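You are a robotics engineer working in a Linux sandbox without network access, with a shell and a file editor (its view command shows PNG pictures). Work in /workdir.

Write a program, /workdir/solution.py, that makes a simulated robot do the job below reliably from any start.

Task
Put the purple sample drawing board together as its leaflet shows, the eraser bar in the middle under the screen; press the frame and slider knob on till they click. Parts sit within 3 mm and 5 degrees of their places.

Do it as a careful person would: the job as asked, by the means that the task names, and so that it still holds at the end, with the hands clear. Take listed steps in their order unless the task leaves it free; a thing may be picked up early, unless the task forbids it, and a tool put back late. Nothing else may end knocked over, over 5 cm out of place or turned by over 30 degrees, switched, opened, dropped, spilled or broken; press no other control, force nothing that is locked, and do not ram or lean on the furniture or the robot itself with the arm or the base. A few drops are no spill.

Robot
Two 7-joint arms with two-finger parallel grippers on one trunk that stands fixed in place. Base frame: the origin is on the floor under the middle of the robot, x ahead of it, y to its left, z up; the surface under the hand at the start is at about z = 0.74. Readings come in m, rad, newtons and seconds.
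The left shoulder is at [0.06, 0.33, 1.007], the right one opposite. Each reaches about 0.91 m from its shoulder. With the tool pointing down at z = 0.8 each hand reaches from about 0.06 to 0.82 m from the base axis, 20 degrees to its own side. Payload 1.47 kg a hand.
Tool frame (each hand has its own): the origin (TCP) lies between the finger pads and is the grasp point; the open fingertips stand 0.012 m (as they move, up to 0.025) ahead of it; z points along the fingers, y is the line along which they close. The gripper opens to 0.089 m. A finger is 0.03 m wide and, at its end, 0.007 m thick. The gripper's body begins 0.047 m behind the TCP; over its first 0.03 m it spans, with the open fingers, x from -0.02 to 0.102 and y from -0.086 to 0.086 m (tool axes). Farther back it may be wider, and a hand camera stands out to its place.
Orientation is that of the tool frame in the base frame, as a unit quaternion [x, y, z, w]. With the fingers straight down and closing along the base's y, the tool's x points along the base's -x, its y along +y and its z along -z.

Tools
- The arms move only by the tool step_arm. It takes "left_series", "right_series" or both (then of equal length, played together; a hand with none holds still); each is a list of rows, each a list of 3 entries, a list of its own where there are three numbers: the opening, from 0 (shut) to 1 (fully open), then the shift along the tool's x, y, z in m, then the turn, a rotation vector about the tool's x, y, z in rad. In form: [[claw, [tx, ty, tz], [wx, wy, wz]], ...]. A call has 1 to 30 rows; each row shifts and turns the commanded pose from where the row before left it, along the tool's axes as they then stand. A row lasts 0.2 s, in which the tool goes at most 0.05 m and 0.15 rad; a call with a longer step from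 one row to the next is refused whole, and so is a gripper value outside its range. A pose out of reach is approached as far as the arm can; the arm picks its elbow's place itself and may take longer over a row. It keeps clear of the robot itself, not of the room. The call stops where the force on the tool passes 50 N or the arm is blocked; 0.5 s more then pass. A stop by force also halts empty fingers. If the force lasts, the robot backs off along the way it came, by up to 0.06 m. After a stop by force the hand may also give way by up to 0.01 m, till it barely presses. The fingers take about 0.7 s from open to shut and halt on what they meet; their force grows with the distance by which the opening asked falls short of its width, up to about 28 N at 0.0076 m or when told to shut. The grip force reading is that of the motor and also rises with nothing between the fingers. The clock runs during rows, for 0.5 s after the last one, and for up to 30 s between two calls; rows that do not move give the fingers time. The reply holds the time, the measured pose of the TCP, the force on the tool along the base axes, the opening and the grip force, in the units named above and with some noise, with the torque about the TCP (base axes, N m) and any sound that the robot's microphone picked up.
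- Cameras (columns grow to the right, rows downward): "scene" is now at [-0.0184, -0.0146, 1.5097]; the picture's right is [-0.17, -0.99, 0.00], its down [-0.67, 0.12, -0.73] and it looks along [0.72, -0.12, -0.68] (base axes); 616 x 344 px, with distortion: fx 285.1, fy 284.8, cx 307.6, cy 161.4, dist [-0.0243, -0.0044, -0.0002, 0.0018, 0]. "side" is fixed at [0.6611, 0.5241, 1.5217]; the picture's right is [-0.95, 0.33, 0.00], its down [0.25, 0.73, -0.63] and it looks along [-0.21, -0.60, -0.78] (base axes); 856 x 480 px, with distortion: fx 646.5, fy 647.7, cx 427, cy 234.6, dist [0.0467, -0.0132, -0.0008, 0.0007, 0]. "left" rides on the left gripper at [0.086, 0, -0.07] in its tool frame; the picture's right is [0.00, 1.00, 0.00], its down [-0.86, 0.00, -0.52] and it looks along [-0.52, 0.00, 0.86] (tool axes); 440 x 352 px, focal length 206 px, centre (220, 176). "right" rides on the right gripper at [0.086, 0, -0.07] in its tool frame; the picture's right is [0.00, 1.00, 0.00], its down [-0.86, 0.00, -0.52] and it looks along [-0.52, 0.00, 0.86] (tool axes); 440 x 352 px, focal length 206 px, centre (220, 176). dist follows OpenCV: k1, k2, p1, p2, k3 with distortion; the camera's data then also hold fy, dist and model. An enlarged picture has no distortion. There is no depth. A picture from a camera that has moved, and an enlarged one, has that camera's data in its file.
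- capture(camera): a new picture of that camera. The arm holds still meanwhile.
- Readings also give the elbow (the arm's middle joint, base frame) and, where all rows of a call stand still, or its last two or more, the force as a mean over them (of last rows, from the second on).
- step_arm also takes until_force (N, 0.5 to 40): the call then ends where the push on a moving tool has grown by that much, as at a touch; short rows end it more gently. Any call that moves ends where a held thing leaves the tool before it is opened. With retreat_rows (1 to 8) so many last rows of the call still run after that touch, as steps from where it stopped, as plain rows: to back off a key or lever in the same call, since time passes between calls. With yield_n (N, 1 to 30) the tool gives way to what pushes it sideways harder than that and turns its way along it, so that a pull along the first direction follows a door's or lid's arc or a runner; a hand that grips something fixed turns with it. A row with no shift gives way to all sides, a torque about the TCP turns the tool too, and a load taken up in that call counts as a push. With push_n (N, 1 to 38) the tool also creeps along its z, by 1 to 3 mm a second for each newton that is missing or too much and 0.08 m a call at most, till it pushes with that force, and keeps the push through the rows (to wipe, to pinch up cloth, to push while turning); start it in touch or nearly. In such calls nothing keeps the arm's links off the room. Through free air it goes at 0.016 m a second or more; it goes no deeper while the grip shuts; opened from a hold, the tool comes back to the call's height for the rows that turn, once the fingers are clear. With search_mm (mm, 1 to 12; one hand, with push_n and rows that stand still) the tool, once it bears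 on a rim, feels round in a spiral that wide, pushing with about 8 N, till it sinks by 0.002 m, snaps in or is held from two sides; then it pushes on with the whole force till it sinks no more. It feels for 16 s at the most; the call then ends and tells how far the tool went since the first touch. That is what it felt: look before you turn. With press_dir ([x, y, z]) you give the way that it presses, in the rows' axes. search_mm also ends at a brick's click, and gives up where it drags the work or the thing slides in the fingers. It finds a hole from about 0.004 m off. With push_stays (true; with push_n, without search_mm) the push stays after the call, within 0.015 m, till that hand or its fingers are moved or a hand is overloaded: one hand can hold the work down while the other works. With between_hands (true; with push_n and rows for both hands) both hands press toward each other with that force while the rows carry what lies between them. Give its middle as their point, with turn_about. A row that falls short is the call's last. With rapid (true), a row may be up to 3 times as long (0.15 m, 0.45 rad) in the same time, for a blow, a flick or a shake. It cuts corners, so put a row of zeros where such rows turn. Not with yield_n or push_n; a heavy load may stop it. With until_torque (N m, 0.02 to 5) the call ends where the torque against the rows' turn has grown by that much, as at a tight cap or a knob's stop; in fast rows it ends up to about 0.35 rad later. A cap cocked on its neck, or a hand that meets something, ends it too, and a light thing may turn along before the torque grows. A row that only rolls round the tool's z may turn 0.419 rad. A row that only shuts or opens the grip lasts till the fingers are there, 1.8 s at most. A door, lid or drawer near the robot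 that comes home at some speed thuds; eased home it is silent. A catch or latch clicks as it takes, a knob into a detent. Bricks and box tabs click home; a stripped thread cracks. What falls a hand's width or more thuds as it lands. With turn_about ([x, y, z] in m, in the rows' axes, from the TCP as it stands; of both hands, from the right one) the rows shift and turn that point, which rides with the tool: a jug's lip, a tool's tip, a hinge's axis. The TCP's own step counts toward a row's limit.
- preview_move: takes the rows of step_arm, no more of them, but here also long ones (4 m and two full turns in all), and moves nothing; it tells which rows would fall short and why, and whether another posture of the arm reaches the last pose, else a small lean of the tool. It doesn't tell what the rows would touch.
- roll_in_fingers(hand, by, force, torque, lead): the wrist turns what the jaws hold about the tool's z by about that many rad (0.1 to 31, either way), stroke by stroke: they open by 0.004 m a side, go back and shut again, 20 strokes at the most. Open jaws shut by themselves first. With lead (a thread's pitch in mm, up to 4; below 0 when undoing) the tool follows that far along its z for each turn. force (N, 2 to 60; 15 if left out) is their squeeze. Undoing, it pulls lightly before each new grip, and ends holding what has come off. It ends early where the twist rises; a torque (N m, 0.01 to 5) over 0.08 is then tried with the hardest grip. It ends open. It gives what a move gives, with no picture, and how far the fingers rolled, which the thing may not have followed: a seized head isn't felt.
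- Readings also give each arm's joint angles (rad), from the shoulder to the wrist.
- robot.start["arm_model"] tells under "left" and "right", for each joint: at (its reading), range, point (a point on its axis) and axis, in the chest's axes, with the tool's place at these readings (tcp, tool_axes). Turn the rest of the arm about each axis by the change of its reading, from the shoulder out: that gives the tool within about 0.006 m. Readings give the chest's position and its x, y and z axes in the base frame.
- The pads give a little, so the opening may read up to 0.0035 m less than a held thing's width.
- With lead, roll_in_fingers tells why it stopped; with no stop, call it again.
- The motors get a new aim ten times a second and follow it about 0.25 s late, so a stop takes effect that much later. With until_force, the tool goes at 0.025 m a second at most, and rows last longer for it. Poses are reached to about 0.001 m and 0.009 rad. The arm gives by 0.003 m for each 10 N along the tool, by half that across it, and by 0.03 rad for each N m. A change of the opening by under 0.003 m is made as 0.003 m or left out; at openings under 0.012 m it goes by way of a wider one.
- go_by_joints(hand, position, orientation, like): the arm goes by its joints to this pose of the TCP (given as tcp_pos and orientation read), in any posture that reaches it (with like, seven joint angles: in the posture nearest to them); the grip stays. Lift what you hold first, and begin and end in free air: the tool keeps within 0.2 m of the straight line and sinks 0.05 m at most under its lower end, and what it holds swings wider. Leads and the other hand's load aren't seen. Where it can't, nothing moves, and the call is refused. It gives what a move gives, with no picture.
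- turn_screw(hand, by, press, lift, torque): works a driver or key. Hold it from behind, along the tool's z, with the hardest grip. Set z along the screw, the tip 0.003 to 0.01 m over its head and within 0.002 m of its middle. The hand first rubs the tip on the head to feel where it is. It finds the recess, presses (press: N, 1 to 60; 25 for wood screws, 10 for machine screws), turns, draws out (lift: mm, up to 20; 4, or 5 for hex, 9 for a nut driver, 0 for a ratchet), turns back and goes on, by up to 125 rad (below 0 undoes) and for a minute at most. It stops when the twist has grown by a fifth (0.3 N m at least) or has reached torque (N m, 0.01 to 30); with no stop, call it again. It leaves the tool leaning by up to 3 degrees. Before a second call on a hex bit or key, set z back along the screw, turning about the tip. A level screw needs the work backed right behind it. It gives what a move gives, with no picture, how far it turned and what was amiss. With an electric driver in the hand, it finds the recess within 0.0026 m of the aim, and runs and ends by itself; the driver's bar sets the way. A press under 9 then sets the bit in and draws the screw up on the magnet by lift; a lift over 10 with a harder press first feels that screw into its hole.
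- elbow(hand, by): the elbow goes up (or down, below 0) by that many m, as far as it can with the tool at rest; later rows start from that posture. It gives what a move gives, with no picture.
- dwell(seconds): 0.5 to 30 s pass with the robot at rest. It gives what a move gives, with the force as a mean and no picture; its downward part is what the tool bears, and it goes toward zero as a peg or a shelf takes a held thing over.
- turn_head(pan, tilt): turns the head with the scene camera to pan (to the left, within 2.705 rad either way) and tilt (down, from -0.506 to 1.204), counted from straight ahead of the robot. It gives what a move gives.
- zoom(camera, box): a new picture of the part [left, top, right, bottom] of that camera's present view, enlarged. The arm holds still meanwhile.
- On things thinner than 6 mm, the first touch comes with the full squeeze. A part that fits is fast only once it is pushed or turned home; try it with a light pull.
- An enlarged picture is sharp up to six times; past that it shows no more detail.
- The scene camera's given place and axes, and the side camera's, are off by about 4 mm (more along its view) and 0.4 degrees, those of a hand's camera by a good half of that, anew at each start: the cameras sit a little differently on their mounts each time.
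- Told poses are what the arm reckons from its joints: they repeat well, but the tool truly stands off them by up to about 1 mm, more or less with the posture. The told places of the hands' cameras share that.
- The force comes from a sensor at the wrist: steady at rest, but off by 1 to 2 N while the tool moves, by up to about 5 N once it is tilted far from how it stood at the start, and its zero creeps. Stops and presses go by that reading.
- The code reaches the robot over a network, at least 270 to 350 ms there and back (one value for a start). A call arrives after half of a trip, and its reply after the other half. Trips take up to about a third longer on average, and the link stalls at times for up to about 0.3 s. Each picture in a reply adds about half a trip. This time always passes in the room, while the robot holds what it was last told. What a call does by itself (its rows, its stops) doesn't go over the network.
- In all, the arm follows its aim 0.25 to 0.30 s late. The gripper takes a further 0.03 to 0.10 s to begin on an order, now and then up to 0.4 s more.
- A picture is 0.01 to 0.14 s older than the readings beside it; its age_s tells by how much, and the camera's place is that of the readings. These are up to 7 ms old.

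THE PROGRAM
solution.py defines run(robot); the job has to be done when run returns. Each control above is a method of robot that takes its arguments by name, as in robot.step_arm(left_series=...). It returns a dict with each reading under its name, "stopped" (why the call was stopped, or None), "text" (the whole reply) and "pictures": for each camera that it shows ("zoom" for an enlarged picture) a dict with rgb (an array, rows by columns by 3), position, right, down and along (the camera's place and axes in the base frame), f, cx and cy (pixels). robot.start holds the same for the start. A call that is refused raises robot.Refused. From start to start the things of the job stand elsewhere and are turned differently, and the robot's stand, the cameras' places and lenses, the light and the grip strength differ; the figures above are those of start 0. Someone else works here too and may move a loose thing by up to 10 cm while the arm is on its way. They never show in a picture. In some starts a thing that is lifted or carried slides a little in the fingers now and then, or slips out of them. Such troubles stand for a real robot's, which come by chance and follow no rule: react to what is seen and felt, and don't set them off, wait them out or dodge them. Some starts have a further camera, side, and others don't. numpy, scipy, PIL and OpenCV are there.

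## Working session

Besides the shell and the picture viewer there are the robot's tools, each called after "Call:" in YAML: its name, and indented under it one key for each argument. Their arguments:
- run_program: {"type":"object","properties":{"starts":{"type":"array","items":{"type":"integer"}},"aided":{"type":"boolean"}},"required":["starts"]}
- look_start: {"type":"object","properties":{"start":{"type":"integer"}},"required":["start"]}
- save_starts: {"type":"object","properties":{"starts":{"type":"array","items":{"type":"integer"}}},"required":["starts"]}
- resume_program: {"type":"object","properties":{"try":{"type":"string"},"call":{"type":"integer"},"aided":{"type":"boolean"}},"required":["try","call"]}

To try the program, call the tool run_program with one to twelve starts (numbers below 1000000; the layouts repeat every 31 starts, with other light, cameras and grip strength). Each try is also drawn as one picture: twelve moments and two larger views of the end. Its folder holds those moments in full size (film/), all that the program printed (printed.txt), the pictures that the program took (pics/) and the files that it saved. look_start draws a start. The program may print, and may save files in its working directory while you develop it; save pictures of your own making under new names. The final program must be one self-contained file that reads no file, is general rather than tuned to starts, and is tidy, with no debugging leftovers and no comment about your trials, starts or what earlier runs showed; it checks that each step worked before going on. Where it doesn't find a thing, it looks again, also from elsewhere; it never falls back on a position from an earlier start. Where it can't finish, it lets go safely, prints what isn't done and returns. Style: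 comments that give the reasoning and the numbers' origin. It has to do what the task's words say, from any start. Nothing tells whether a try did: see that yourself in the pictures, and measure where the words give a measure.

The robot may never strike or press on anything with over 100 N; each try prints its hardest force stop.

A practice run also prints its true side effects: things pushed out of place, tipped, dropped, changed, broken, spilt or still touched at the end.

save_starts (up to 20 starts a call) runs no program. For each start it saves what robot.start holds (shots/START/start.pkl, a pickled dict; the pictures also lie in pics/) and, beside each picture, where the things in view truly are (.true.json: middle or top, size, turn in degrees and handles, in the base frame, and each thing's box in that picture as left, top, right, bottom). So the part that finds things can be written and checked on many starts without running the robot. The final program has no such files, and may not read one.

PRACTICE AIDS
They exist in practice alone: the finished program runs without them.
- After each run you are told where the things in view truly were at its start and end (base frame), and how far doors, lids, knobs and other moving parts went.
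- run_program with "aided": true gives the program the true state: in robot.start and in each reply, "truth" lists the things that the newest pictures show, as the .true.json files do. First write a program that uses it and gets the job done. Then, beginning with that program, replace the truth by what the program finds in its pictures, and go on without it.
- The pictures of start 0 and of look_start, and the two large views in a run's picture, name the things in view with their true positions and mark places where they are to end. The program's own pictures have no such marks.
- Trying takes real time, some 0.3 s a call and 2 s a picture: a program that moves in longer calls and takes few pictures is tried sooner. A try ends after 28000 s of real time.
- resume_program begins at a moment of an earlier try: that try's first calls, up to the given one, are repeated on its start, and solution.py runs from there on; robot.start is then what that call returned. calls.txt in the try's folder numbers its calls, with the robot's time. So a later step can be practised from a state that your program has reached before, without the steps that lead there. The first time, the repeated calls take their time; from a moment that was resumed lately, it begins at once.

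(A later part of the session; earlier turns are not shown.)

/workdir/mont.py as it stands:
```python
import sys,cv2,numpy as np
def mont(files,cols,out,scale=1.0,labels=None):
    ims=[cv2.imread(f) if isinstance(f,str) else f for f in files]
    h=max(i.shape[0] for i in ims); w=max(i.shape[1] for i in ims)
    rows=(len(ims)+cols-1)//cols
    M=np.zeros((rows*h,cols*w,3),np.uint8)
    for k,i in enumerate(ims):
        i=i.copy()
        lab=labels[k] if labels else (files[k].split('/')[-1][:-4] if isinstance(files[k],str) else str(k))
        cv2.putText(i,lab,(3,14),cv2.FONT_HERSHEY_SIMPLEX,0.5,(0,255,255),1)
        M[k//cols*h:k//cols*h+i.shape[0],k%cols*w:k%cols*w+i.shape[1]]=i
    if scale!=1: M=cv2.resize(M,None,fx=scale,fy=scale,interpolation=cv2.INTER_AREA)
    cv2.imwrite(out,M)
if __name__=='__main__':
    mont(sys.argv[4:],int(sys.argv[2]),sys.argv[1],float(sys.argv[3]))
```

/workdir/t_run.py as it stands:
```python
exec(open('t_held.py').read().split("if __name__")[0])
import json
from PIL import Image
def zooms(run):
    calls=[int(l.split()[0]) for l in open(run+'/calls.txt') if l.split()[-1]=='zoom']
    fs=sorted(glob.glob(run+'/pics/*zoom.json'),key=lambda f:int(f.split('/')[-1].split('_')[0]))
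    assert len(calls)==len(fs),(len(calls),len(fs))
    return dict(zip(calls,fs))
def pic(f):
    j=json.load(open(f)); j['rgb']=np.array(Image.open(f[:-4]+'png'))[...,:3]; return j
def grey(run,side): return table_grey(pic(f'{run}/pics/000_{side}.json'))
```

```bash
cd /workdir && sed -n 1,330p src/h_job.py
```

```text
# ---------------------------------------------------------------------------------------------
# The job
# ---------------------------------------------------------------------------------------------

TRIES = 6  # for each part
SWINGS = [(-35, 35), (-75, 30), (-30, 75)]  # degrees round a part: each try looks from other sides
FLAT_ON_TABLE = np.array([1, 1, 0.1, 0.02, 0.02, 1])  # narrows a spread for what stands on the table

# How a held part may have moved in the fingers. One picture tells little about depth, so the
# freer a move, the better it has to fit. Each is: that handicap, the spread in the hand's level
# axes, and the moves (ahead, down, spin) from which fits begin; all in mm and degrees.
SLIDES = [(0, down, 0) for down in (0, 2, 4, 6, 8)]
SLIPS = [(0, (0.4, 0.4, 0.2, 0.3, 0.3, 1), [(0, 0, 0)]),
         (0.06, (0.4, 0.4, 0.2, 0.3, 0.3, 1), [(-1.3, 0, 0), (1.3, 0, 0)]),
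         (0.15, (0.1, 0.3, 1, 0.2, 0.5, 1), SLIDES),
         (0.15, (0.4, 0.4, 0.4, 0.3, 0.5, 5), [(0, 0, spin) for spin in (-20, -10, 10, 20)]),
         (0.25, (0.8, 0.3, 1, 1.6, 4, 1), SLIDES),
         (0.33, (1.5, 0.8, 1.5, 2, 6, 6), list(itertools.product((-3, 0, 3), (0, 4), (-10, 0, 10))))]


def rolled_upright(T):
    """The stylus looks the same however it is rolled, so take its y as level."""
    y = np.cross(UP, T[:3, 0])
    y /= length(y)
    return pose(T[:3, 3], np.column_stack([T[:3, 0], y, np.cross(T[:3, 0], y)]))


def best_of(fits, handicap=lambda fit: 0):
    """A pose that hides most of the part is easy to fit, so the number of edges found counts too."""
    most = max(fit.count * fit.score for fit in fits)
    return max(fits, key=lambda fit: fit.score * min(fit.count * fit.score / (0.8 * most + 1), 1) - handicap(fit))


def likeliest(part, fits):
    """The best fit, given that parts seldom fall over and never lie in the table (heights err by 2 mm)."""
    def handicap(fit):
        sunk = TABLE - 2 * MM - carry(fit.T, part.corners)[:, 2].min()
        return max(sunk, 0) / (20 * MM) + 0.06 * (tilt_of(fit.T) > 25 * DEG and part is not STYLUS)
    return best_of(fits, handicap)


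class Job:
    def __init__(self, robot):
        self.link = Link(robot)
        self.arms = [Arm(self.link, side) for side in ("left", "right")]
        self.table = Table()
        self.head_error = np.zeros(3)  # what puts the head camera's places on those of the hands
        self.shunned = []  # tool poses at which a grip failed
        self.doubts = collections.defaultdict(list)  # by part: (point, weight) where a close look failed
        self.clicked = set()
        self.presses = collections.Counter()
        self.load = None  # (part, its pose in the tool frame) while one is held
        self.case_measured = False
        self.setbacks = 0  # how often the present step has failed

    @property
    def leniency(self):
        """After each failure with a part, a somewhat poorer fit has to do."""
        return 0.06 * self.setbacks

    # -- getting about

    def handiest(self, point):
        return min(self.arms, key=lambda arm: length(arm.shoulder - point) + 0.1 * arm.parked)

    def travel(self, arm, goal):
        """Brings the arm to the goal in its usual posture, with the other one out of the way."""
        for other in self.arms:
            if other is not arm and not other.parked:
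                self.park(other)
        if arm.parked:
            arm.swing_to(arm.ready_for(goal))
        self.cross(arm, goal)
        if arm.contorted:
            note("contorted", arm.reading("joint angles"))
            self.cross(arm, arm.ready_for(goal))
            arm.swing_to(arm.aim)
            self.cross(arm, goal)

    def cross(self, arm, goal):
        """Goes up, across and down, clear of all that is known, to the goal or as low over it as is safe."""
        body, margin, carried = skin(gripper(max(arm.gap, arm.opening))), 20 * MM, None
        if self.load:
            carried, held = self.load
            body, margin = np.vstack([body, carry(held, carried.hull_points)]), 10 * MM
        relief = self.table.relief(without=carried).widened(10 * MM)
        way = np.array([arm.aim] + arm.route(arm.aim, goal, stride=0.01))
        safe = way[:, 2, 3] + margin - relief.headroom(way, body)
        corners = [shifted(T, UP * max(safe.max() - T[2, 3], 0)) for T in (arm.aim, goal)]
        end = shifted(goal, UP * max(safe[-1] - goal[2, 3], 0))
        if corners[0][2, 3] > arm.aim[2, 3] + MM:
            arm.rise(corners[0][2, 3] - arm.aim[2, 3])
        if corners[1][2, 3] > end[2, 3] + MM:
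            arm.go(corners[1], within=4 * MM)
        arm.go(end)

    def park(self, arm):
        """Beside its shoulder a hand is clear of the other arm and of the head camera's view."""
        place = np.array([0.33, 0.56 * arm.sign, 0.98])
        if arm.aim[2, 3] < 0.86:
            arm.rise(0.87 - arm.aim[2, 3])
        arm.go(pose(place, pointing_down(arm.heading(place) - 0.6 * arm.sign)), within=0.01)
        if arm.contorted:  # an elbow that leans inward would hide the table from the head
            arm.swing_to(arm.aim)
        arm.parked = True

    def views_of(self, arm, point, size, swings, lean=10):
        views = []
        for swing in swings:
            self.travel(arm, arm.viewpoint(point, swing * DEG, max(0.19, 0.85 * size), lean))
            views.append(arm.look(point, size))
        return views

    # -- finding things

    def overview(self):
        """The table as the head camera sees it, in four enlarged pictures."""
        for arm in self.arms:
            if not arm.parked:
                self.park(arm)
        self.link("turn_head", pan=0, tilt=0.9)
        whole = self.link("capture", camera="scene")["pictures"]["scene"]
        uv = View.of(whole).project([(x, y, TABLE) for x in (0.3, 0.95) for y in (-0.56, 0.54)])
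        columns, rows = np.linspace(uv.min(0), uv.max(0), 3).T
        tiles = [self.link("zoom", camera="scene", box=[columns[i] - 3, rows[k] - 3, columns[i + 1] + 3, rows[k + 1] + 3])
                 ["pictures"]["zoom"] for i in (0, 1) for k in (0, 1)]
        view = evenly_lit(stitched(tiles, table_grey(whole)))
        view.camera = shifted(view.camera, self.head_error)
        return Overview(view)

    def survey(self):
        """Finds the case, the loose parts and all else on the table anew."""
        overview, table = self.overview(), self.table
        found = overview.sightings(CASE, Relief())
        if not found:
            raise Trouble("the case is not to be seen")
        seen, known = found[0][1], table.poses.get(CASE)
        if known is None or length(seen[:2, 3] - known[:2, 3]) > 5 * MM or abs(np.sin(yaw_of(seen) - yaw_of(known))) > 0.04:
            if known is not None and np.cos(yaw_of(seen) - yaw_of(known)) < 0:
                seen = seen @ pose(yaw=np.pi)  # from afar its two ends look alike
            table.place_case(seen)
            self.case_measured = False
        self.sight_parts(overview)
        if not self.case_measured:
            self.measure_case(self.handiest(seen[:3, 3]))
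            shift = (table.poses[CASE] - seen)[:3, 3] * (1, 1, 0)
            self.head_error += shift
            overview.view.camera = shifted(overview.view.camera, shift)
            self.sight_parts(overview)

    def sight_parts(self, overview):
        table = self.table
        before = {part: table.poses.pop(part, None) for part in PARTS if part not in table.seated}
        relief = table.parts_relief()
        for part, T in before.items():
            self.sight(part, overview, relief, T)
        table.map_the_rest(overview)

    def sight(self, part, overview, relief, before=None):
        """Takes the likeliest spot. A part that was moved or has fallen lies within about 12 cm of before."""
        found = []
        for likeness, T in overview.sightings(part, relief):
            if before is not None:
                likeness -= np.clip(length(T[:2, 3] - before[:2, 3]) - 0.12, 0, 0.15)
            likeness -= sum(doubt for point, doubt in self.doubts[part] if length(T[:2, 3] - point[:2]) < 0.03)
            found.append((likeness, T))
        likeness, T = max(found, key=lambda f: f[0], default=(0, None))
        if likeness > 0.2:
            self.table.poses[part] = T

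    def search(self, part):
        """Looks over the table with the hands, from both sides, for a part that the head can't see."""
        places = [self.table.middle(CASE)] + [np.array([x, y, TABLE]) for y in (0.2, -0.2) for x in (0.7, 0.45)]
        for place, swing in itertools.product(places, (-75, 75)):
            view, = self.views_of(self.handiest(place), place, 0.33, [swing])
            self.sight(part, Overview(view), self.table.parts_relief())
            if part in self.table.poses:
                return
        raise Trouble("it is not to be seen")

    def measure_case(self, arm):
        """Three views from round the case show where it is, and how the camera sits on the hand."""
        table, first = self.table, arm.mount is None
        self.case_measured = False
        views = self.views_of(arm, table.middle(CASE), 0.28, (50 * arm.sign, 0, -50 * arm.sign))
        spots = [blob_near(view, CASE, table.middle(CASE)) for view in views]
        if any(spot is None for spot in spots):
            raise Trouble("the case is not where it was")
        relief = table.parts_relief(without=CASE).widened(2 * MM)
        turns = [table.poses[CASE][:3, :3] @ turn(UP * a) for a in (0, np.pi)]
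        fit = max((Fit(CASE, pose(np.r_[T[:2, 3], TABLE], yaw=yaw_of(T)), views, spread(5, 1, 1, 3) * FLAT_ON_TABLE,
                       7 * MM, relief, calibrate=first)
                   for _, T in match_shape(CASE, views, spots, turns, TABLE)), key=lambda fit: fit.score)
        if fit.score < 0.65:
            raise Trouble("the case is not where it was")
        if first:
            arm.mount = fit.mount
        table.place_case(fit.T)
        self.case_measured = True

    def refit_case(self, views, relief):
        """The case as these views show it: a part in them then shares the camera's errors.

        The case is light, so a finger or a part that rubs on it may have pushed it along.
        """
        relief, best = relief.widened(2 * MM), None
        for across, yaw, reach in (0.8, 0.25, 2), (3, 1.5, 6), (6, 3, 12):
            fit = Fit(CASE, self.table.poses[CASE], views, spread(across, 4, 2, yaw) * FLAT_ON_TABLE, reach * MM, relief)
            best = fit if best is None or fit.score > best.score + 0.05 else best
            if best.score > 0.88:
                break
        if best.score < 0.66 - self.leniency / 2:
            self.case_measured = False
            raise Trouble("the case is not where it was")
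        self.table.place_case(best.T)
        for view, sway in zip(views, best.sways):
            view.camera, view.sway = shifted(view.camera, sway), 0.1 * MM

    def seat(self, part):
        """Where the part belongs. The knob belongs on the eraser's peg, wherever that has slid."""
        case = self.table.poses[CASE]
        seat = SEATS[part].T.copy()
        if part is KNOB:
            seat[:2, 3] = carry(inverse(case) @ self.table.poses[ERASER], PEG)[:2]
        return case @ seat

    def near_seat(self, part):
        return length(self.table.middle(part) - carry(self.seat(part), part.middle)) < 20 * MM

    def misplacement(self, part):
        """How far the part is from its seat: (aside, above), both at its worst corner."""
        T = self.table.poses[part]
        corners = part.corners * ((0, 0, 1) if part.turns == ROUND else (1, 0, 0) if part is STYLUS else 1)
        errors = min((carry(T, corners) - carry(seat, corners) for seat in part.twins(self.seat(part))),
                     key=lambda e: length(e).max())
        note(f"aside {length(errors[:, :2]).max() / MM:.2f} above {errors[:, 2].max() / MM:.2f}")
        return length(errors[:, :2]).max(), errors[:, 2].max()

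    def locate(self, arm, part):
        """Measures the part, however it lies, in two views from near by."""
        table, point = self.table, self.table.middle(part)
        if arm.mount is None:
            self.measure_case(arm)
        at_home = part in table.seated or self.near_seat(part)
        swings = sorted(SWINGS[self.setbacks % len(SWINGS)],
                        key=lambda s: abs(s * DEG - arm.twist(yaw_of(arm.aim), arm.aim[:3, 3])))
        size = max(2 * part.radius + 45 * MM, 0.13 * at_home)
        views = self.views_of(arm, point, size, swings)
        if at_home:
            self.refit_case(views, table.parts_relief(without=CASE))
        guesses = [table.poses[part]]
        if at_home:
            seat = min(part.twins(self.seat(part)), key=lambda T: length(offset(T, guesses[0])[3:]))
            slides = range(-40, 41, 4) if part is ERASER and SCREEN in table.seated else [0]
            guesses += [seat @ pose((x * MM, 0, 0)) for x in slides]
        relief = table.parts_relief(without=part).widened(1 * MM)
        fits = [Fit(part, T, views, spread(2, 2, 3, 3), 3 * MM, relief) for T in guesses]
        fits.append(Fit(part, guesses[0], views, spread(4, 2, 3, 4), 8 * MM, relief))
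        for look, tilts, light in itertools.product(part.looks, ((0, *LEANING), FALLEN), lights(part.colour)):
            spots = [blob_near(view, look, point, light) for view in views]
            if any(spot is None for spot in spots):
                continue
            for _, T in match_shape(look, views, spots, attitudes(look, tilts), point[2] - part.middle[2])[:6]:
                fits.append(Fit(part, T, views, spread(3, 4, 10, 8), 4 * MM, relief))
            if likeliest(part, fits).score > 0.85:
                break
        fit = likeliest(part, fits)
        if fit.score < 0.55 or fit.count < 60:
            self.doubts[part].append((point, 0.3))
            raise Trouble("it is not where it seemed to be")
        if fit.score < 0.78 - self.leniency:  # right fits score 0.85 and more, those on a wrong edge 0.7
            self.doubts[part].append((point, 0.1))
            raise Trouble("it can't be made out clearly")
        table.poses[part] = rolled_upright(fit.T) if part is STYLUS else fit.T

        # Two views tell nothing of the height of edges that run from one camera to the other.
        if tilt_of(table.poses[part]) > 8 * DEG and not at_home:
            views += self.views_of(arm, table.middle(part), size, [0], lean=45)
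            ends = [fit.T, fit.T @ pose(yaw=np.pi)][:2 if part is ERASER else 1]  # its peg may have been hidden
            fit = best_of([Fit(part, T, views, spread(2, 3, 6, 3), 3 * MM, relief) for T in ends])
            table.poses[part] = rolled_upright(fit.T) if part is STYLUS else fit.T

        # That a thing stands level, or on the table, is known better than it can be seen.
        if tilt_of(table.poses[part]) < 15 * DEG:
            level = pose(table.middle(part), yaw=yaw_of(table.poses[part])) @ pose(-part.middle)
            standing = part.resting(level, TABLE)
            T, up = (standing, 0.15) if abs(level[2, 3] - standing[2, 3]) < 2.5 * MM else (level, 1.5)
            upright = Fit(part, T, views, spread(1.5, up, 0.02, 1.5), 2 * MM, relief)
            if upright.score > fit.score - (0.15 if part.radius < 25 * MM else 0.05):
                table.poses[part] = upright.T

    # -- handling them

    def grasp(self, part, plan):
        arm, hold, table = plan.arm, plan.hold, self.table
        if not np.isfinite(plan.cost):
            raise Trouble("no grip reaches it")
        if arm.mount is None:
            self.measure_case(arm)
        self.travel(arm, shifted(table.poses[part] @ plan.grip, UP * 20 * MM))
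        # It may have been moved meanwhile, and this posture has its own small errors.
        view = arm.look(table.middle(part), 2 * part.radius + 15 * MM)
        fit = Fit(part, table.poses[part], [view], spread(1, 0.3, 0.2, 1), 3 * MM, table.parts_relief(part).widened(1 * MM))
        if fit.score < 0.68 - self.leniency:
            raise Trouble("it is no longer where it was")
        table.poses[part] = fit.T
        grip = fit.T @ plan.grip
        self.shunned.append(grip)
        arm.opening = hold.opening
        arm.go(shifted(grip, UP * (arm.aim[2, 3] - grip[2, 3])), within=0.9 * MM)
        touched = arm.lower(arm.aim[2, 3] - grip[2, 3])
        if touched and arm.tool[2, 3] > grip[2, 3] + 1.2 * MM:
            raise Trouble("the fingers met something on the way down")
        arm.go(shifted(grip, UP * 0.7 * MM * touched), within=0.8 * MM)
        arm.open_to(0)
        if not -3.5 * MM < arm.gap - hold.width < 2 * MM:  # the pads give by up to 3.5 mm
            arm.open_to(max(hold.opening, arm.gap + 5 * MM))
            raise Trouble("the fingers did not close on it")
        self.shunned.pop()
        # Closing has brought the part to the middle between the pads.
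        self.load = part, shifted(inverse(arm.tool) @ fit.T, (0, (inverse(grip) @ arm.tool)[1, 3], 0))

    def look_at_load(self, arm):
        part, held = self.load
        view = arm.look(carry(arm.tool @ held, part.middle), max(2 * part.radius + 10 * MM, 0.11))
        view.untinted = 0.45  # so close over the case, glossy sides take on its colour
        return view
```

```bash
cd /workdir && sed -n 330,570p src/h_job.py; cat runs/033_start49/printed.txt | tail -40; cat runs/033_start49/log.txt | tail -60; ls runs/033_start49 runs/033_start49/ov
```

```text
    def refit_load(self, arm, view):
        """Measures the held part. It is mostly as it was taken, but it may have slid or turned."""
        part, held = self.load
        axes, fit, merit = turn(UP * lean_and_yaw(arm.tool)[1]), None, -1
        for handicap, unsure, moves in SLIPS:
            guesses = [nudged(arm.tool @ held, np.r_[axes @ (ahead, 0, -down) * MM, UP * spin * DEG])
                       for ahead, down, spin in moves]
            best = best_of([Fit(part, T, [view], np.repeat([MM, DEG], 3) * unsure,
                                (1.5 if handicap < 0.1 else 2.5) * MM, axes=axes) for T in guesses])
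            if best.score - handicap > merit:
                fit, merit = best, best.score - handicap
            if fit.score > 0.85:
                break
        note("load", fit.score, merit)
        if fit.score < 0.5 - self.leniency:
            raise Trouble("it is not in the fingers as it was")
        self.load = part, inverse(arm.tool) @ fit.T
        view.in_front += [(fit.T, faces) for faces in part.faces]
        return fit.T

    def align(self, arm, twin, height):
        """Brings the held part straight over its seat, by pictures that show it and the case."""
        part = self.load[0]
        for _ in range(3):
            view = self.look_at_load(arm)
            T = self.refit_load(arm, view)
            self.refit_case([view], self.table.parts_relief(without=(CASE, part)))
            goal = shifted(self.seat(part) @ twin, UP * height)
            error = carry(T, part.corners) - carry(goal, part.corners)
            note(f"align: {length(error[:, :2]).max() / MM:.2f} {abs(error[:, 2]).max() / MM:.2f}")
            goal = goal @ inverse(self.load[1])
            if length(error).max() < 2.5 * MM:
                break
            arm.go(shifted(goal, UP * max(arm.aim[2, 3] - goal[2, 3], 0)))
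            if arm.aim[2, 3] - goal[2, 3] > 0.5 * MM and arm.lower(arm.aim[2, 3] - goal[2, 3], gently=2 * MM):
                raise Trouble("it met something over its place")
        arm.settle(goal, carry(self.load[1], part.corners))

    def insert(self, part, plan):
        arm, seat = plan.arm, SEATS[part]
        twin = inverse(self.seat(part)) @ plan.target
        twin[:3, 3] = 0
        self.travel(arm, shifted(plan.target, UP * (seat.entry + 10 * MM)) @ inverse(self.load[1]))

        def missing():
            return (arm.tool @ self.load[1] - self.seat(part))[2, 3]

        for attempt in range(4):
            self.align(arm, twin, seat.entry + 2 * MM)
            arm.lower(missing() + 0.5 * MM, gently=1)
            note(f"down: missing {missing() / MM:.1f}")
            if missing() > seat.stuck and attempt:
                inward = -turn(UP * arm.heading(arm.aim[:3, 3]))[:, 0]
                way = arm.aim[:3, :3].T @ (0.47 * inward - UP)
                arm.play([arm.aim], push_n=8, search_mm=3, press_dir=(way / length(way)).tolist())
                note(f"searched: missing {missing() / MM:.1f}")
            if missing() < seat.stuck:
                break
            arm.rise(seat.entry + 3 * MM - missing())
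        else:
            raise Trouble("it does not go in")
        self.let_go(arm)
        self.table.poses[part] = self.seat(part) @ twin

    def let_go(self, arm):
        part, held = self.load
        self.table.poses[part], self.load = arm.tool @ held, None
        arm.rise(0.7 * MM)  # fingers that bear on the case would drag it along as they open
        arm.open_to(arm.gap + 5 * MM)
        arm.rise(25 * MM)
        arm.open_to(FULLY_OPEN)

    def set_down(self, arm, target):
        tool = target @ inverse(self.load[1])
        self.travel(arm, shifted(tool, UP * 10 * MM))
        arm.lower(arm.aim[2, 3] - tool[2, 3] + 1.5 * MM, gently=10 * MM)
        self.let_go(arm)

    def has_clicked(self, part):
        """A click that is heard while the frame or the knob is being put on is that part's."""
        if self.link.clicks and part in PUSHES:
            self.clicked.add(part)
        self.link.clicks = 0
        return part in self.clicked

    def press_home(self, part):
        plan = Planner(self.table, self.arms, part, PUSHES).in_place()
        if not np.isfinite(plan.cost):
            raise Trouble("the fingertips can't get at it")
        arm, tool = plan.arm, plan.target @ plan.grip
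        self.travel(arm, shifted(tool, UP * 20 * MM))
        arm.open_to(plan.hold.opening)
        arm.go(shifted(tool, UP * 6 * MM))
        arm.press(13 * MM)
        self.presses[part] += 1
        arm.rise(20 * MM)
        arm.open_to(FULLY_OPEN)

    def find_peg(self):
        """The eraser bar may have slid. A knob that stands level over the slot is on its peg."""
        table = self.table
        x, y, z = (inverse(table.poses[CASE] @ SEATS[KNOB].T) @ table.poses[KNOB])[:3, 3]
        if abs(x) < 42 * MM and abs(y) < 3 * MM and abs(z) < 4 * MM and tilt_of(table.poses[KNOB]) < 10 * DEG:
            table.poses[ERASER] = self.seat(ERASER) @ pose((x, 0, 0))
        elif not self.near_seat(KNOB):  # else it hides the peg
            self.locate(self.handiest(table.middle(ERASER)), ERASER)

    def centre_slider(self):
        """The eraser bar runs lightly, so it may have left the middle. The knob slides it back."""
        table = self.table
        for _ in range(4):
            case = table.poses[CASE]
            away = case[:3, 0] * (inverse(case) @ table.poses[KNOB])[0, 3]
            table.poses[ERASER] = shifted(self.seat(ERASER), away)
            note(f"slider {length(away) / MM:.1f}")
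            if length(away) < 1.3 * MM:  # the bar's play adds up to 1.2 mm at its middle
                return
            plan = Planner(table, self.arms, KNOB).in_place()
            self.grasp(KNOB, plan)
            plan.arm.play(plan.arm.route(plan.arm.aim, shifted(plan.arm.aim, -away), stride=3 * MM), until_force=10)
            self.let_go(plan.arm)
            table.poses[ERASER] = self.seat(ERASER)
            self.locate(plan.arm, KNOB)
        raise Trouble("the slider does not stay in the middle")

    def install(self, part):
        table = self.table
        if part not in table.poses:
            self.search(part)
        arm = self.handiest(table.middle(part))
        for _ in range(8):  # righting, staging, putting in and pressing take a round each
            self.locate(arm, part)
            if part is KNOB:
                self.find_peg()
            aside, above = self.misplacement(part)
            if part in PUSHES:
                # Before its click it stands 1.5 mm high.
                fast = self.has_clicked(part) or self.presses[part] > 1 and above < 0.7 * MM
                in_place = abs(above) < 4 * MM and (aside < 5 * MM or fast)
            else:
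                # The height of a small, round part is seen less well; but on a rim it stands 5 mm high.
                fast = in_place = aside < 2 * MM and above < (1.5 if part in (ERASER, SCREEN) else 3.2) * MM
            if in_place and fast:
                table.seated.append(part)
                return
            if in_place:
                self.press_home(part)
                continue
            tilt = tilt_of(table.poses[part])
            if part in HANDLES and tilt > 50 * DEG:
                hold = Wing() if part is ERASER and tilt > 135 * DEG else Lift(table.poses[part], *HANDLES[part])
                plan = Planner(table, self.arms, part, {part: [hold]}).righting(self.shunned)
            else:
                plan = Planner(table, self.arms, part).plan(self.seat(part), self.shunned)
            self.grasp(part, plan)
            arm = plan.arm
            arm.rise(15 * MM)
            if plan.staged:
                self.set_down(arm, plan.target)
            else:
                self.insert(part, plan)
        raise Trouble("it does not sit")

    def inspect(self):
        """A last look at the parts that the later steps could have disturbed."""
        table = self.table
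        for part in (*STAMPS, KNOB):
            table.seated.remove(part)
            self.locate(self.handiest(table.middle(part)), part)
            if part is not KNOB and max(self.misplacement(part)) > 3.2 * MM:
                raise Trouble(f"the {part.name} has left its place")
            table.seated.append(part)
        self.centre_slider()

    def recover(self):
        """Puts down what is still held, and leaves both hands open and off the table."""
        for arm in self.arms:
            if arm.parked:
                continue
            arm.aim = arm.tool
            if self.load and arm.gap > 3 * MM and self.has_clicked(self.load[0]):
                self.let_go(arm)
            elif self.load and arm.gap > 3 * MM:
                part, held = self.load
                spot = Planner(self.table, self.arms, part).free_spots(arm.tool)[0]
                stops = np.array([part.resting(pose(spot, turn(UP * yaw * DEG) @ (arm.tool @ held)[:3, :3]), TABLE)
                                  for yaw in (0, -30, 30, -60, 60, -90, 90)])
                self.set_down(arm, stops[np.argmin(arm.strain(stops @ inverse(held)) + 0.1 * np.arange(7))])
            elif self.load:  # it has fallen, so the survey should expect it about here
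                self.table.poses[self.load[0]] = self.load[0].resting(arm.tool @ self.load[1], TABLE)
            self.load = None
            if arm.opening < FULLY_OPEN:
                arm.open_to(max(arm.opening, arm.gap + 5 * MM))
                arm.rise(30 * MM)
                arm.open_to(FULLY_OPEN)

    def do(self):
        """Works through the leaflet. Returns whether all is done and has been inspected."""
        failures, surveyed = collections.Counter(), False
        while max(failures.values(), default=0) < TRIES:
            part = next((part for part in PARTS if part not in self.table.seated), None)
            self.setbacks = failures[part]
            try:
                if not surveyed:
                    self.recover()
                    self.survey()
                    surveyed = True
                if part is None:
                    self.inspect()
                    return True
                self.install(part)
            except Trouble as trouble:
                print(f"{part.name if part else 'last look'}: {trouble}")
                failures[part] += 1
                surveyed = False
        return False

    def withdraw(self):
        try:
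            self.recover()
        except Trouble:  # there is no way to a free spot, so it is put down where it is
            for arm in self.arms:
                if self.load and not arm.parked:
                    arm.aim = arm.tool
                    arm.lower(arm.aim[2, 3] - TABLE)
                    self.let_go(arm)
        for arm in self.arms:
            if not arm.parked:
                self.park(arm)


def run(robot):
    job = Job(robot)
    done = job.do()
    try:
        job.withdraw()
    except Trouble as trouble:
        print(f"The hands could not be withdrawn: {trouble}")
    undone = [part.name for part in PARTS if part not in job.table.seated]
    print("The drawing board is put together." if done else f"Not done: {', '.join(undone) or 'centring the slider'}.")
it can't be made out clearly
it is not where it seemed to be
it is not where it seemed to be
no grip reaches it
[0] survey t=68
[9]   sighted {'cas': (542, 67, 9, 0), 'era': (584, 381, 27, 178), 'scr': (709, 358, 19, 0), 'tri': (723, 37, 10, 0), 'squ': (491, 243, 10, 0), 'rou': (812, 368, 10, 0), 'fra': (588, -164, 7, 0), 'kno': (682, 218, 7, 0), 'sty': (548, 355, 21, 0)}
[9] measure_case left t=76
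[20]     fit 14 case [0.92 0.43] 1632 d [ 5.19 -1.2  -0.   -0.    0.   -0.  ] z -0.0 tilt 0.0
[20]   sighted {'cas': (551, 66, 9, 0), 'era': (594, 380, 27, 178), 'scr': (718, 356, 19, 0), 'tri': (732, 36, 10, 0), 'squ': (500, 242, 10, 0), 'rou': (822, 366, 10, 0), 'fra': (597, -165, 7, 0), 'kno': (691, 216, 7, 0), 'sty': (557, 354, 21, 0)}
[20] install eraser bar t=100
[20] locate left eraser bar t=100
[27]     fit 23 eraser bar [0.2  0.22 0.28 0.25 0.35 0.38 0.3  0.33 0.34 0.25 0.38 0.31 0.31 0.35 0.33 0.9  0.84 0.91 0.83 0.67] 686 d [ 14.81  10.56 -17.56   2.94   2.58   1.66] z 22.1 tilt 175.1
[29]     fit 23 eraser bar [0.9 0.9] 1050 d [-0.07  0.11 -0.46 -0.62 -3.09 -0.2 ] z 21.6 tilt 176.7
[29] aside 433.64 above 19.09
[29]   plan left hold 0 pitch 0 roll 0 cost 15.9 staged True tilt after 124
[29] grasp eraser bar  t=122
[36]     fit 33 eraser bar [0.74] 386 d [-0.17  0.16  0.26  0.    0.06  0.25] z 21.9 tilt 176.7
[37]     l {'until_force': 4} F [-0.1, -0.3, 0.1] gap 0.0148 z 0.7844 
[41] set_down left  t=140
[45] contorted [-0.347, 1.274, 1.21, 2.576, 0.34, -1.136, -1.306]
[51]     l {'until_force': 4} F [-0.1, -0.3, 0.6] gap 0.0059 z 0.785 
[55] locate left eraser bar t=164
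[56] contorted [0.106, 0.96, 1.316, 1.737, 2.026, -1.147, -1.679]
[65] TROUBLE locate it can't be made out clearly
[65]     fit 62 eraser bar [0.76 0.76 0.18 0.18 0.22 0.18 0.2  0.17 0.37 0.37 0.57 0.29 0.36 0.52] 579 d [ 0.85 -1.28 -2.   -4.31 -4.63  0.54] z 13.2 tilt 117.6
[65] recover t=184
[65] survey t=184
[73]   sighted {'cas': (551, 66, 9, 0), 'era': (681, 345, 27, 0), 'scr': (718, 356, 19, 0), 'tri': (732, 36, 10, 0), 'squ': (500, 242, 10, 0), 'rou': (822, 367, 10, 0), 'fra': (597, -165, 7, 0), 'kno': (691, 216, 7, 0), 'sty': (557, 354, 21, 0)}
[73] install eraser bar t=193
[73] locate left eraser bar t=193
[81] TROUBLE locate it is not where it seemed to be
[81]     fit 78 eraser bar [0.08 0.19] 494 d [ 6.29  1.34  0.26 -0.35 -0.19  1.18] z 16.2 tilt 0.3
[81] recover t=217
[81] survey t=217
[88]   sighted {'cas': (551, 66, 9, 0), 'era': (387, -68, 26, 67), 'scr': (718, 356, 19, 0), 'tri': (732, 36, 10, 0), 'squ': (500, 242, 10, 0), 'rou': (822, 366, 10, 0), 'fra': (597, -165, 7, 0), 'kno': (691, 216, 7, 0), 'sty': (557, 354, 21, 0)}
[88] install eraser bar t=223
[88] locate right eraser bar t=223
[88] measure_case right t=223
[99]     fit 93 case [0.94 0.48] 1758 d [ 5.28 -2.2   0.   -0.    0.    0.02] z 0.0 tilt 0.0
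[105] TROUBLE locate it is not where it seemed to be
[105]     fit 102 eraser bar [0.37 0.37 0.21 0.31 0.2  0.23 0.22 0.27 0.51 0.46 0.58 0.44 0.33 0.41] 406 d [ 11.78  -1.72 -18.78 -12.53   1.91  -6.23] z 2.8 tilt 59.4
[105] recover t=260
[105] survey t=260
[112]   sighted {'cas': (551, 65, 10, 0), 'scr': (718, 356, 19, 0), 'tri': (732, 36, 10, 0), 'squ': (500, 242, 10, 0), 'rou': (822, 366, 10, 0), 'fra': (597, -165, 7, 0), 'kno': (691, 216, 7, 0), 'sty': (557, 354, 21, 0)}
[112] install eraser bar t=267
[112] search eraser bar t=267
[118]     fit 117 eraser bar [0. 0.] 89 d [0. 0. 0. 0. 0. 0.] z 46.8 tilt 112.0
[120]     fit 120 eraser bar [0.4  0.43 0.31 0.34 0.44 0.68] 66 d [ 6.61 17.84 24.26 94.38 64.44 12.47] z 24.3 tilt 113.9
[120] locate left eraser bar t=290
[127]     fit 123 eraser bar [0.43 0.44 0.21 0.21 0.2  0.21 0.41 0.19 0.36 0.48 0.27 0.61 0.32 0.31] 461 d [ -1.25  -8.84   9.56 -29.2   -6.09   2.68] z 33.8 tilt 88.4
[129]     fit 123 eraser bar [0.45 0.43] 727 d [-0.38  0.39 -2.92 -0.24 -0.62  0.04] z 30.9 tilt 87.8
[129] aside 270.87 above 46.38
[129]   plan none
[129] grasp eraser bar  t=307
[129] TROUBLE grasp no grip reaches it
[129] recover t=307
[129] survey t=307
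[138]   sighted {'cas': (551, 65, 10, 0), 'scr': (718, 356, 19, 0), 'tri': (732, 36, 10, 0), 'squ': (500, 242, 10, 0), 'rou': (822, 366, 10, 0), 'fra': (597, -165, 7, 0), 'kno': (691, 216, 7, 0), 'sty': (557, 354, 21, 0)}
[138] recover t=317
[138] mounts [array([ 2.1 ,  0.48, -4.43,  1.6 ,  1.12,  0.49]), array([ 1.6 , -0.46, -0.55,  2.35,  1.96,  0.44])]
runs/033_start49:
calls.txt
film
film.png
log.txt
ov
pics
printed.txt
solution.py

runs/033_start49/ov:
009_survey.jpg
014_case.jpg
017_case.jpg
020_case.jpg
020_survey.jpg
023_eraser.jpg
026_eraser.jpg
029_eraser.jpg
033_eraser.jpg
062_eraser.jpg
065_eraser.jpg
073_survey.jpg
078_eraser.jpg
081_eraser.jpg
088_survey.jpg
093_case.jpg
096_case.jpg
099_case.jpg
102_eraser.jpg
105_eraser.jpg
112_survey.jpg
117_eraser.jpg
120_eraser.jpg
123_eraser.jpg
126_eraser.jpg
129_eraser.jpg
138_survey.jpg
```

```bash
cd /workdir && python mont.py /tmp/m1.jpg 3 1.2 runs/033_start49/ov/062_eraser.jpg runs/033_start49/ov/065_eraser.jpg runs/033_start49/ov/102_eraser.jpg runs/033_start49/ov/105_eraser.jpg runs/033_start49/ov/123_eraser.jpg runs/033_start49/ov/129_eraser.jpg; cat t_loc.py t_ov.py; ls runs/033_start49/pics | head -80
```

```text
exec(open('t_run.py').read())
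import re
def mounts(run):
    l=open(run+'/log.txt').read().strip().split('\n')[-1]
    ms=eval(l[l.index('[',3):l.rindex(']')+1],{'array':np.array})
    return {s:(np.eye(4) if m is None else nudged(np.eye(4),m*1e-3)) for s,m in zip(('left','right'),ms)}
def views(run,ns,side):
    Z=zooms(run); return [View.of(pic(Z[n]),grey(run,side),mounts(run)[side]) for n in ns]
exec(open('t_run.py').read())
def overview(run,n):
    """survey whose last zoom is call n"""
    Z=zooms(run); ks=sorted(Z); i=ks.index(n)
    sc=sorted(glob.glob(run+'/pics/*scene.json'),key=lambda f:int(f.split('/')[-1].split('_')[0]))
    idx=int(Z[n].split('/')[-1].split('_')[0]); whole=[f for f in sc if int(f.split('/')[-1].split('_')[0])<idx][-1]
    return Overview(evenly_lit(stitched([pic(Z[k]) for k in ks[i-3:i+1]],table_grey(pic(whole)))))
def survey(ov):
    t=Table(); t.poses[CASE]=ov.sightings(CASE,Relief())[0][1]; rel=t.parts_relief()
    for p in PARTS:
        f=ov.sightings(p,rel)
        if f: t.poses[p]=f[0][1]
    t.map_the_rest(ov); return t
def show(ov,t):
    im=np.clip(ov.view.rgb*140,0,255).astype(np.uint8)[...,::-1].copy()
    for m,c in ((ov.rest,(0,255,255)),(ov.leaflets,(255,0,0))):
        cv2.drawContours(im,cv2.findContours(m.view(np.uint8),cv2.RETR_LIST,cv2.CHAIN_APPROX_NONE)[0],-1,c,1)
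    for c in cv2.findContours((t.strangers.heights>0).view(np.uint8),cv2.RETR_LIST,cv2.CHAIN_APPROX_NONE)[0]:
        p=at_height(c[:,0]*MM+Relief.CORNER,TABLE); cv2.polylines(im,[ov.view.project(p).astype(np.int32)],True,(0,0,255),1)
    for p,T in t.poses.items():
        m=np.any([ov.view.cover(p.solids,T)],0); cv2.drawContours(im,cv2.findContours(m.view(np.uint8),cv2.RETR_LIST,cv2.CHAIN_APPROX_NONE)[0],-1,(0,255,0),1)
    return im
053_left.json
053_left.png
054_right.json
054_right.png
060_scene.json
060_scene.png
061_zoom.json
061_zoom.png
062_zoom.json
062_zoom.png
063_zoom.json
063_zoom.png
064_zoom.json
064_zoom.png
071_zoom.json
071_zoom.png
074_zoom.json
074_zoom.png
078_zoom.json
078_zoom.png
082_zoom.json
082_zoom.png
086_zoom.json
086_zoom.png
090_zoom.json
090_zoom.png
094_zoom.json
094_zoom.png
130_zoom.json
130_zoom.png
133_zoom.json
133_zoom.png
138_scene.json
138_scene.png
139_zoom.json
139_zoom.png
140_zoom.json
140_zoom.png
141_zoom.json
141_zoom.png
142_zoom.json
142_zoom.png
148_zoom.json
148_zoom.png
152_zoom.json
152_zoom.png
155_scene.json
155_scene.png
156_zoom.json
156_zoom.png
157_zoom.json
157_zoom.png
158_zoom.json
158_zoom.png
159_zoom.json
159_zoom.png
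165_zoom.json
165_zoom.png
168_zoom.json
168_zoom.png
171_zoom.json
171_zoom.png
175_zoom.json
175_zoom.png
178_zoom.json
178_zoom.png
182_scene.json
182_scene.png
183_zoom.json
183_zoom.png
184_zoom.json
184_zoom.png
185_zoom.json
185_zoom.png
186_zoom.json
186_zoom.png
192_zoom.json
192_zoom.png
195_zoom.json
195_zoom.png
```

View /tmp/m1.jpg

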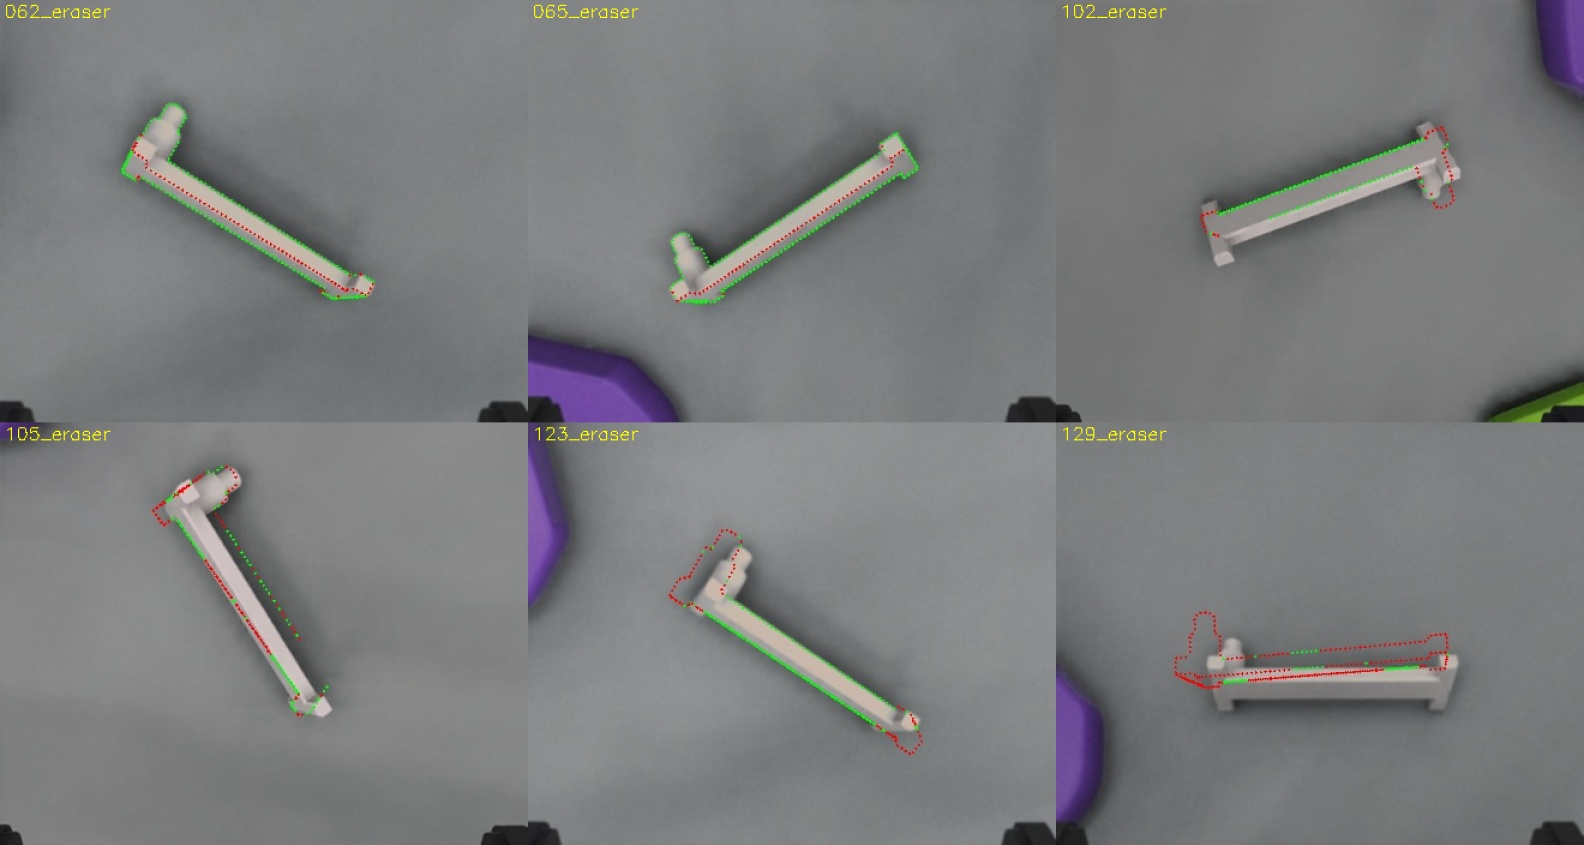

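```bash
cd /workdir && cat t_run.py sub.py; cat mont.py; ls
```

```text
exec(open('t_held.py').read().split("if __name__")[0])
import json
from PIL import Image
def zooms(run):
    calls=[int(l.split()[0]) for l in open(run+'/calls.txt') if l.split()[-1]=='zoom']
    fs=sorted(glob.glob(run+'/pics/*zoom.json'),key=lambda f:int(f.split('/')[-1].split('_')[0]))
    assert len(calls)==len(fs),(len(calls),len(fs))
    return dict(zip(calls,fs))
def pic(f):
    j=json.load(open(f)); j['rgb']=np.array(Image.open(f[:-4]+'png'))[...,:3]; return j
def grey(run,side): return table_grey(pic(f'{run}/pics/000_{side}.json'))
def sub(path, pairs):
    s=open(path).read()
    for a,b in pairs:
        assert s.count(a)==1, (path, s.count(a), a)
        s=s.replace(a,b)
    open(path,'w').write(s)
def between(path, a, b, new):
    s=open(path).read(); i=s.index(a); j=s.index(b,i) if b else len(s)
    open(path,'w').write(s[:i]+new+s[j:])
import sys,cv2,numpy as np
def mont(files,cols,out,scale=1.0,labels=None):
    ims=[cv2.imread(f) if isinstance(f,str) else f for f in files]
    h=max(i.shape[0] for i in ims); w=max(i.shape[1] for i in ims)
    rows=(len(ims)+cols-1)//cols
    M=np.zeros((rows*h,cols*w,3),np.uint8)
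    for k,i in enumerate(ims):
        i=i.copy()
        lab=labels[k] if labels else (files[k].split('/')[-1][:-4] if isinstance(files[k],str) else str(k))
        cv2.putText(i,lab,(3,14),cv2.FONT_HERSHEY_SIMPLEX,0.5,(0,255,255),1)
        M[k//cols*h:k//cols*h+i.shape[0],k%cols*w:k%cols*w+i.shape[1]]=i
    if scale!=1: M=cv2.resize(M,None,fx=scale,fy=scale,interpolation=cv2.INTER_AREA)
    cv2.imwrite(out,M)
if __name__=='__main__':
    mont(sys.argv[4:],int(sys.argv[2]),sys.argv[1],float(sys.argv[3]))
__pycache__
build.sh
dev_resume.py
exp.py
layouts.txt
lib0.py
m_case.py
m_case2.py
m_case3.py
m_col.py
m_parts.py
measure.py
mont.py
pics
runs
shots
solution.py
src
start0
sub.py
summ.py
t_fit.py
t_held.py
t_load.py
t_loc.py
t_moves.py
t_ov.py
t_plan.py
t_run.py
t_stats.py
t_survey.py
tmp
tools_layouts.py
viz.py
```

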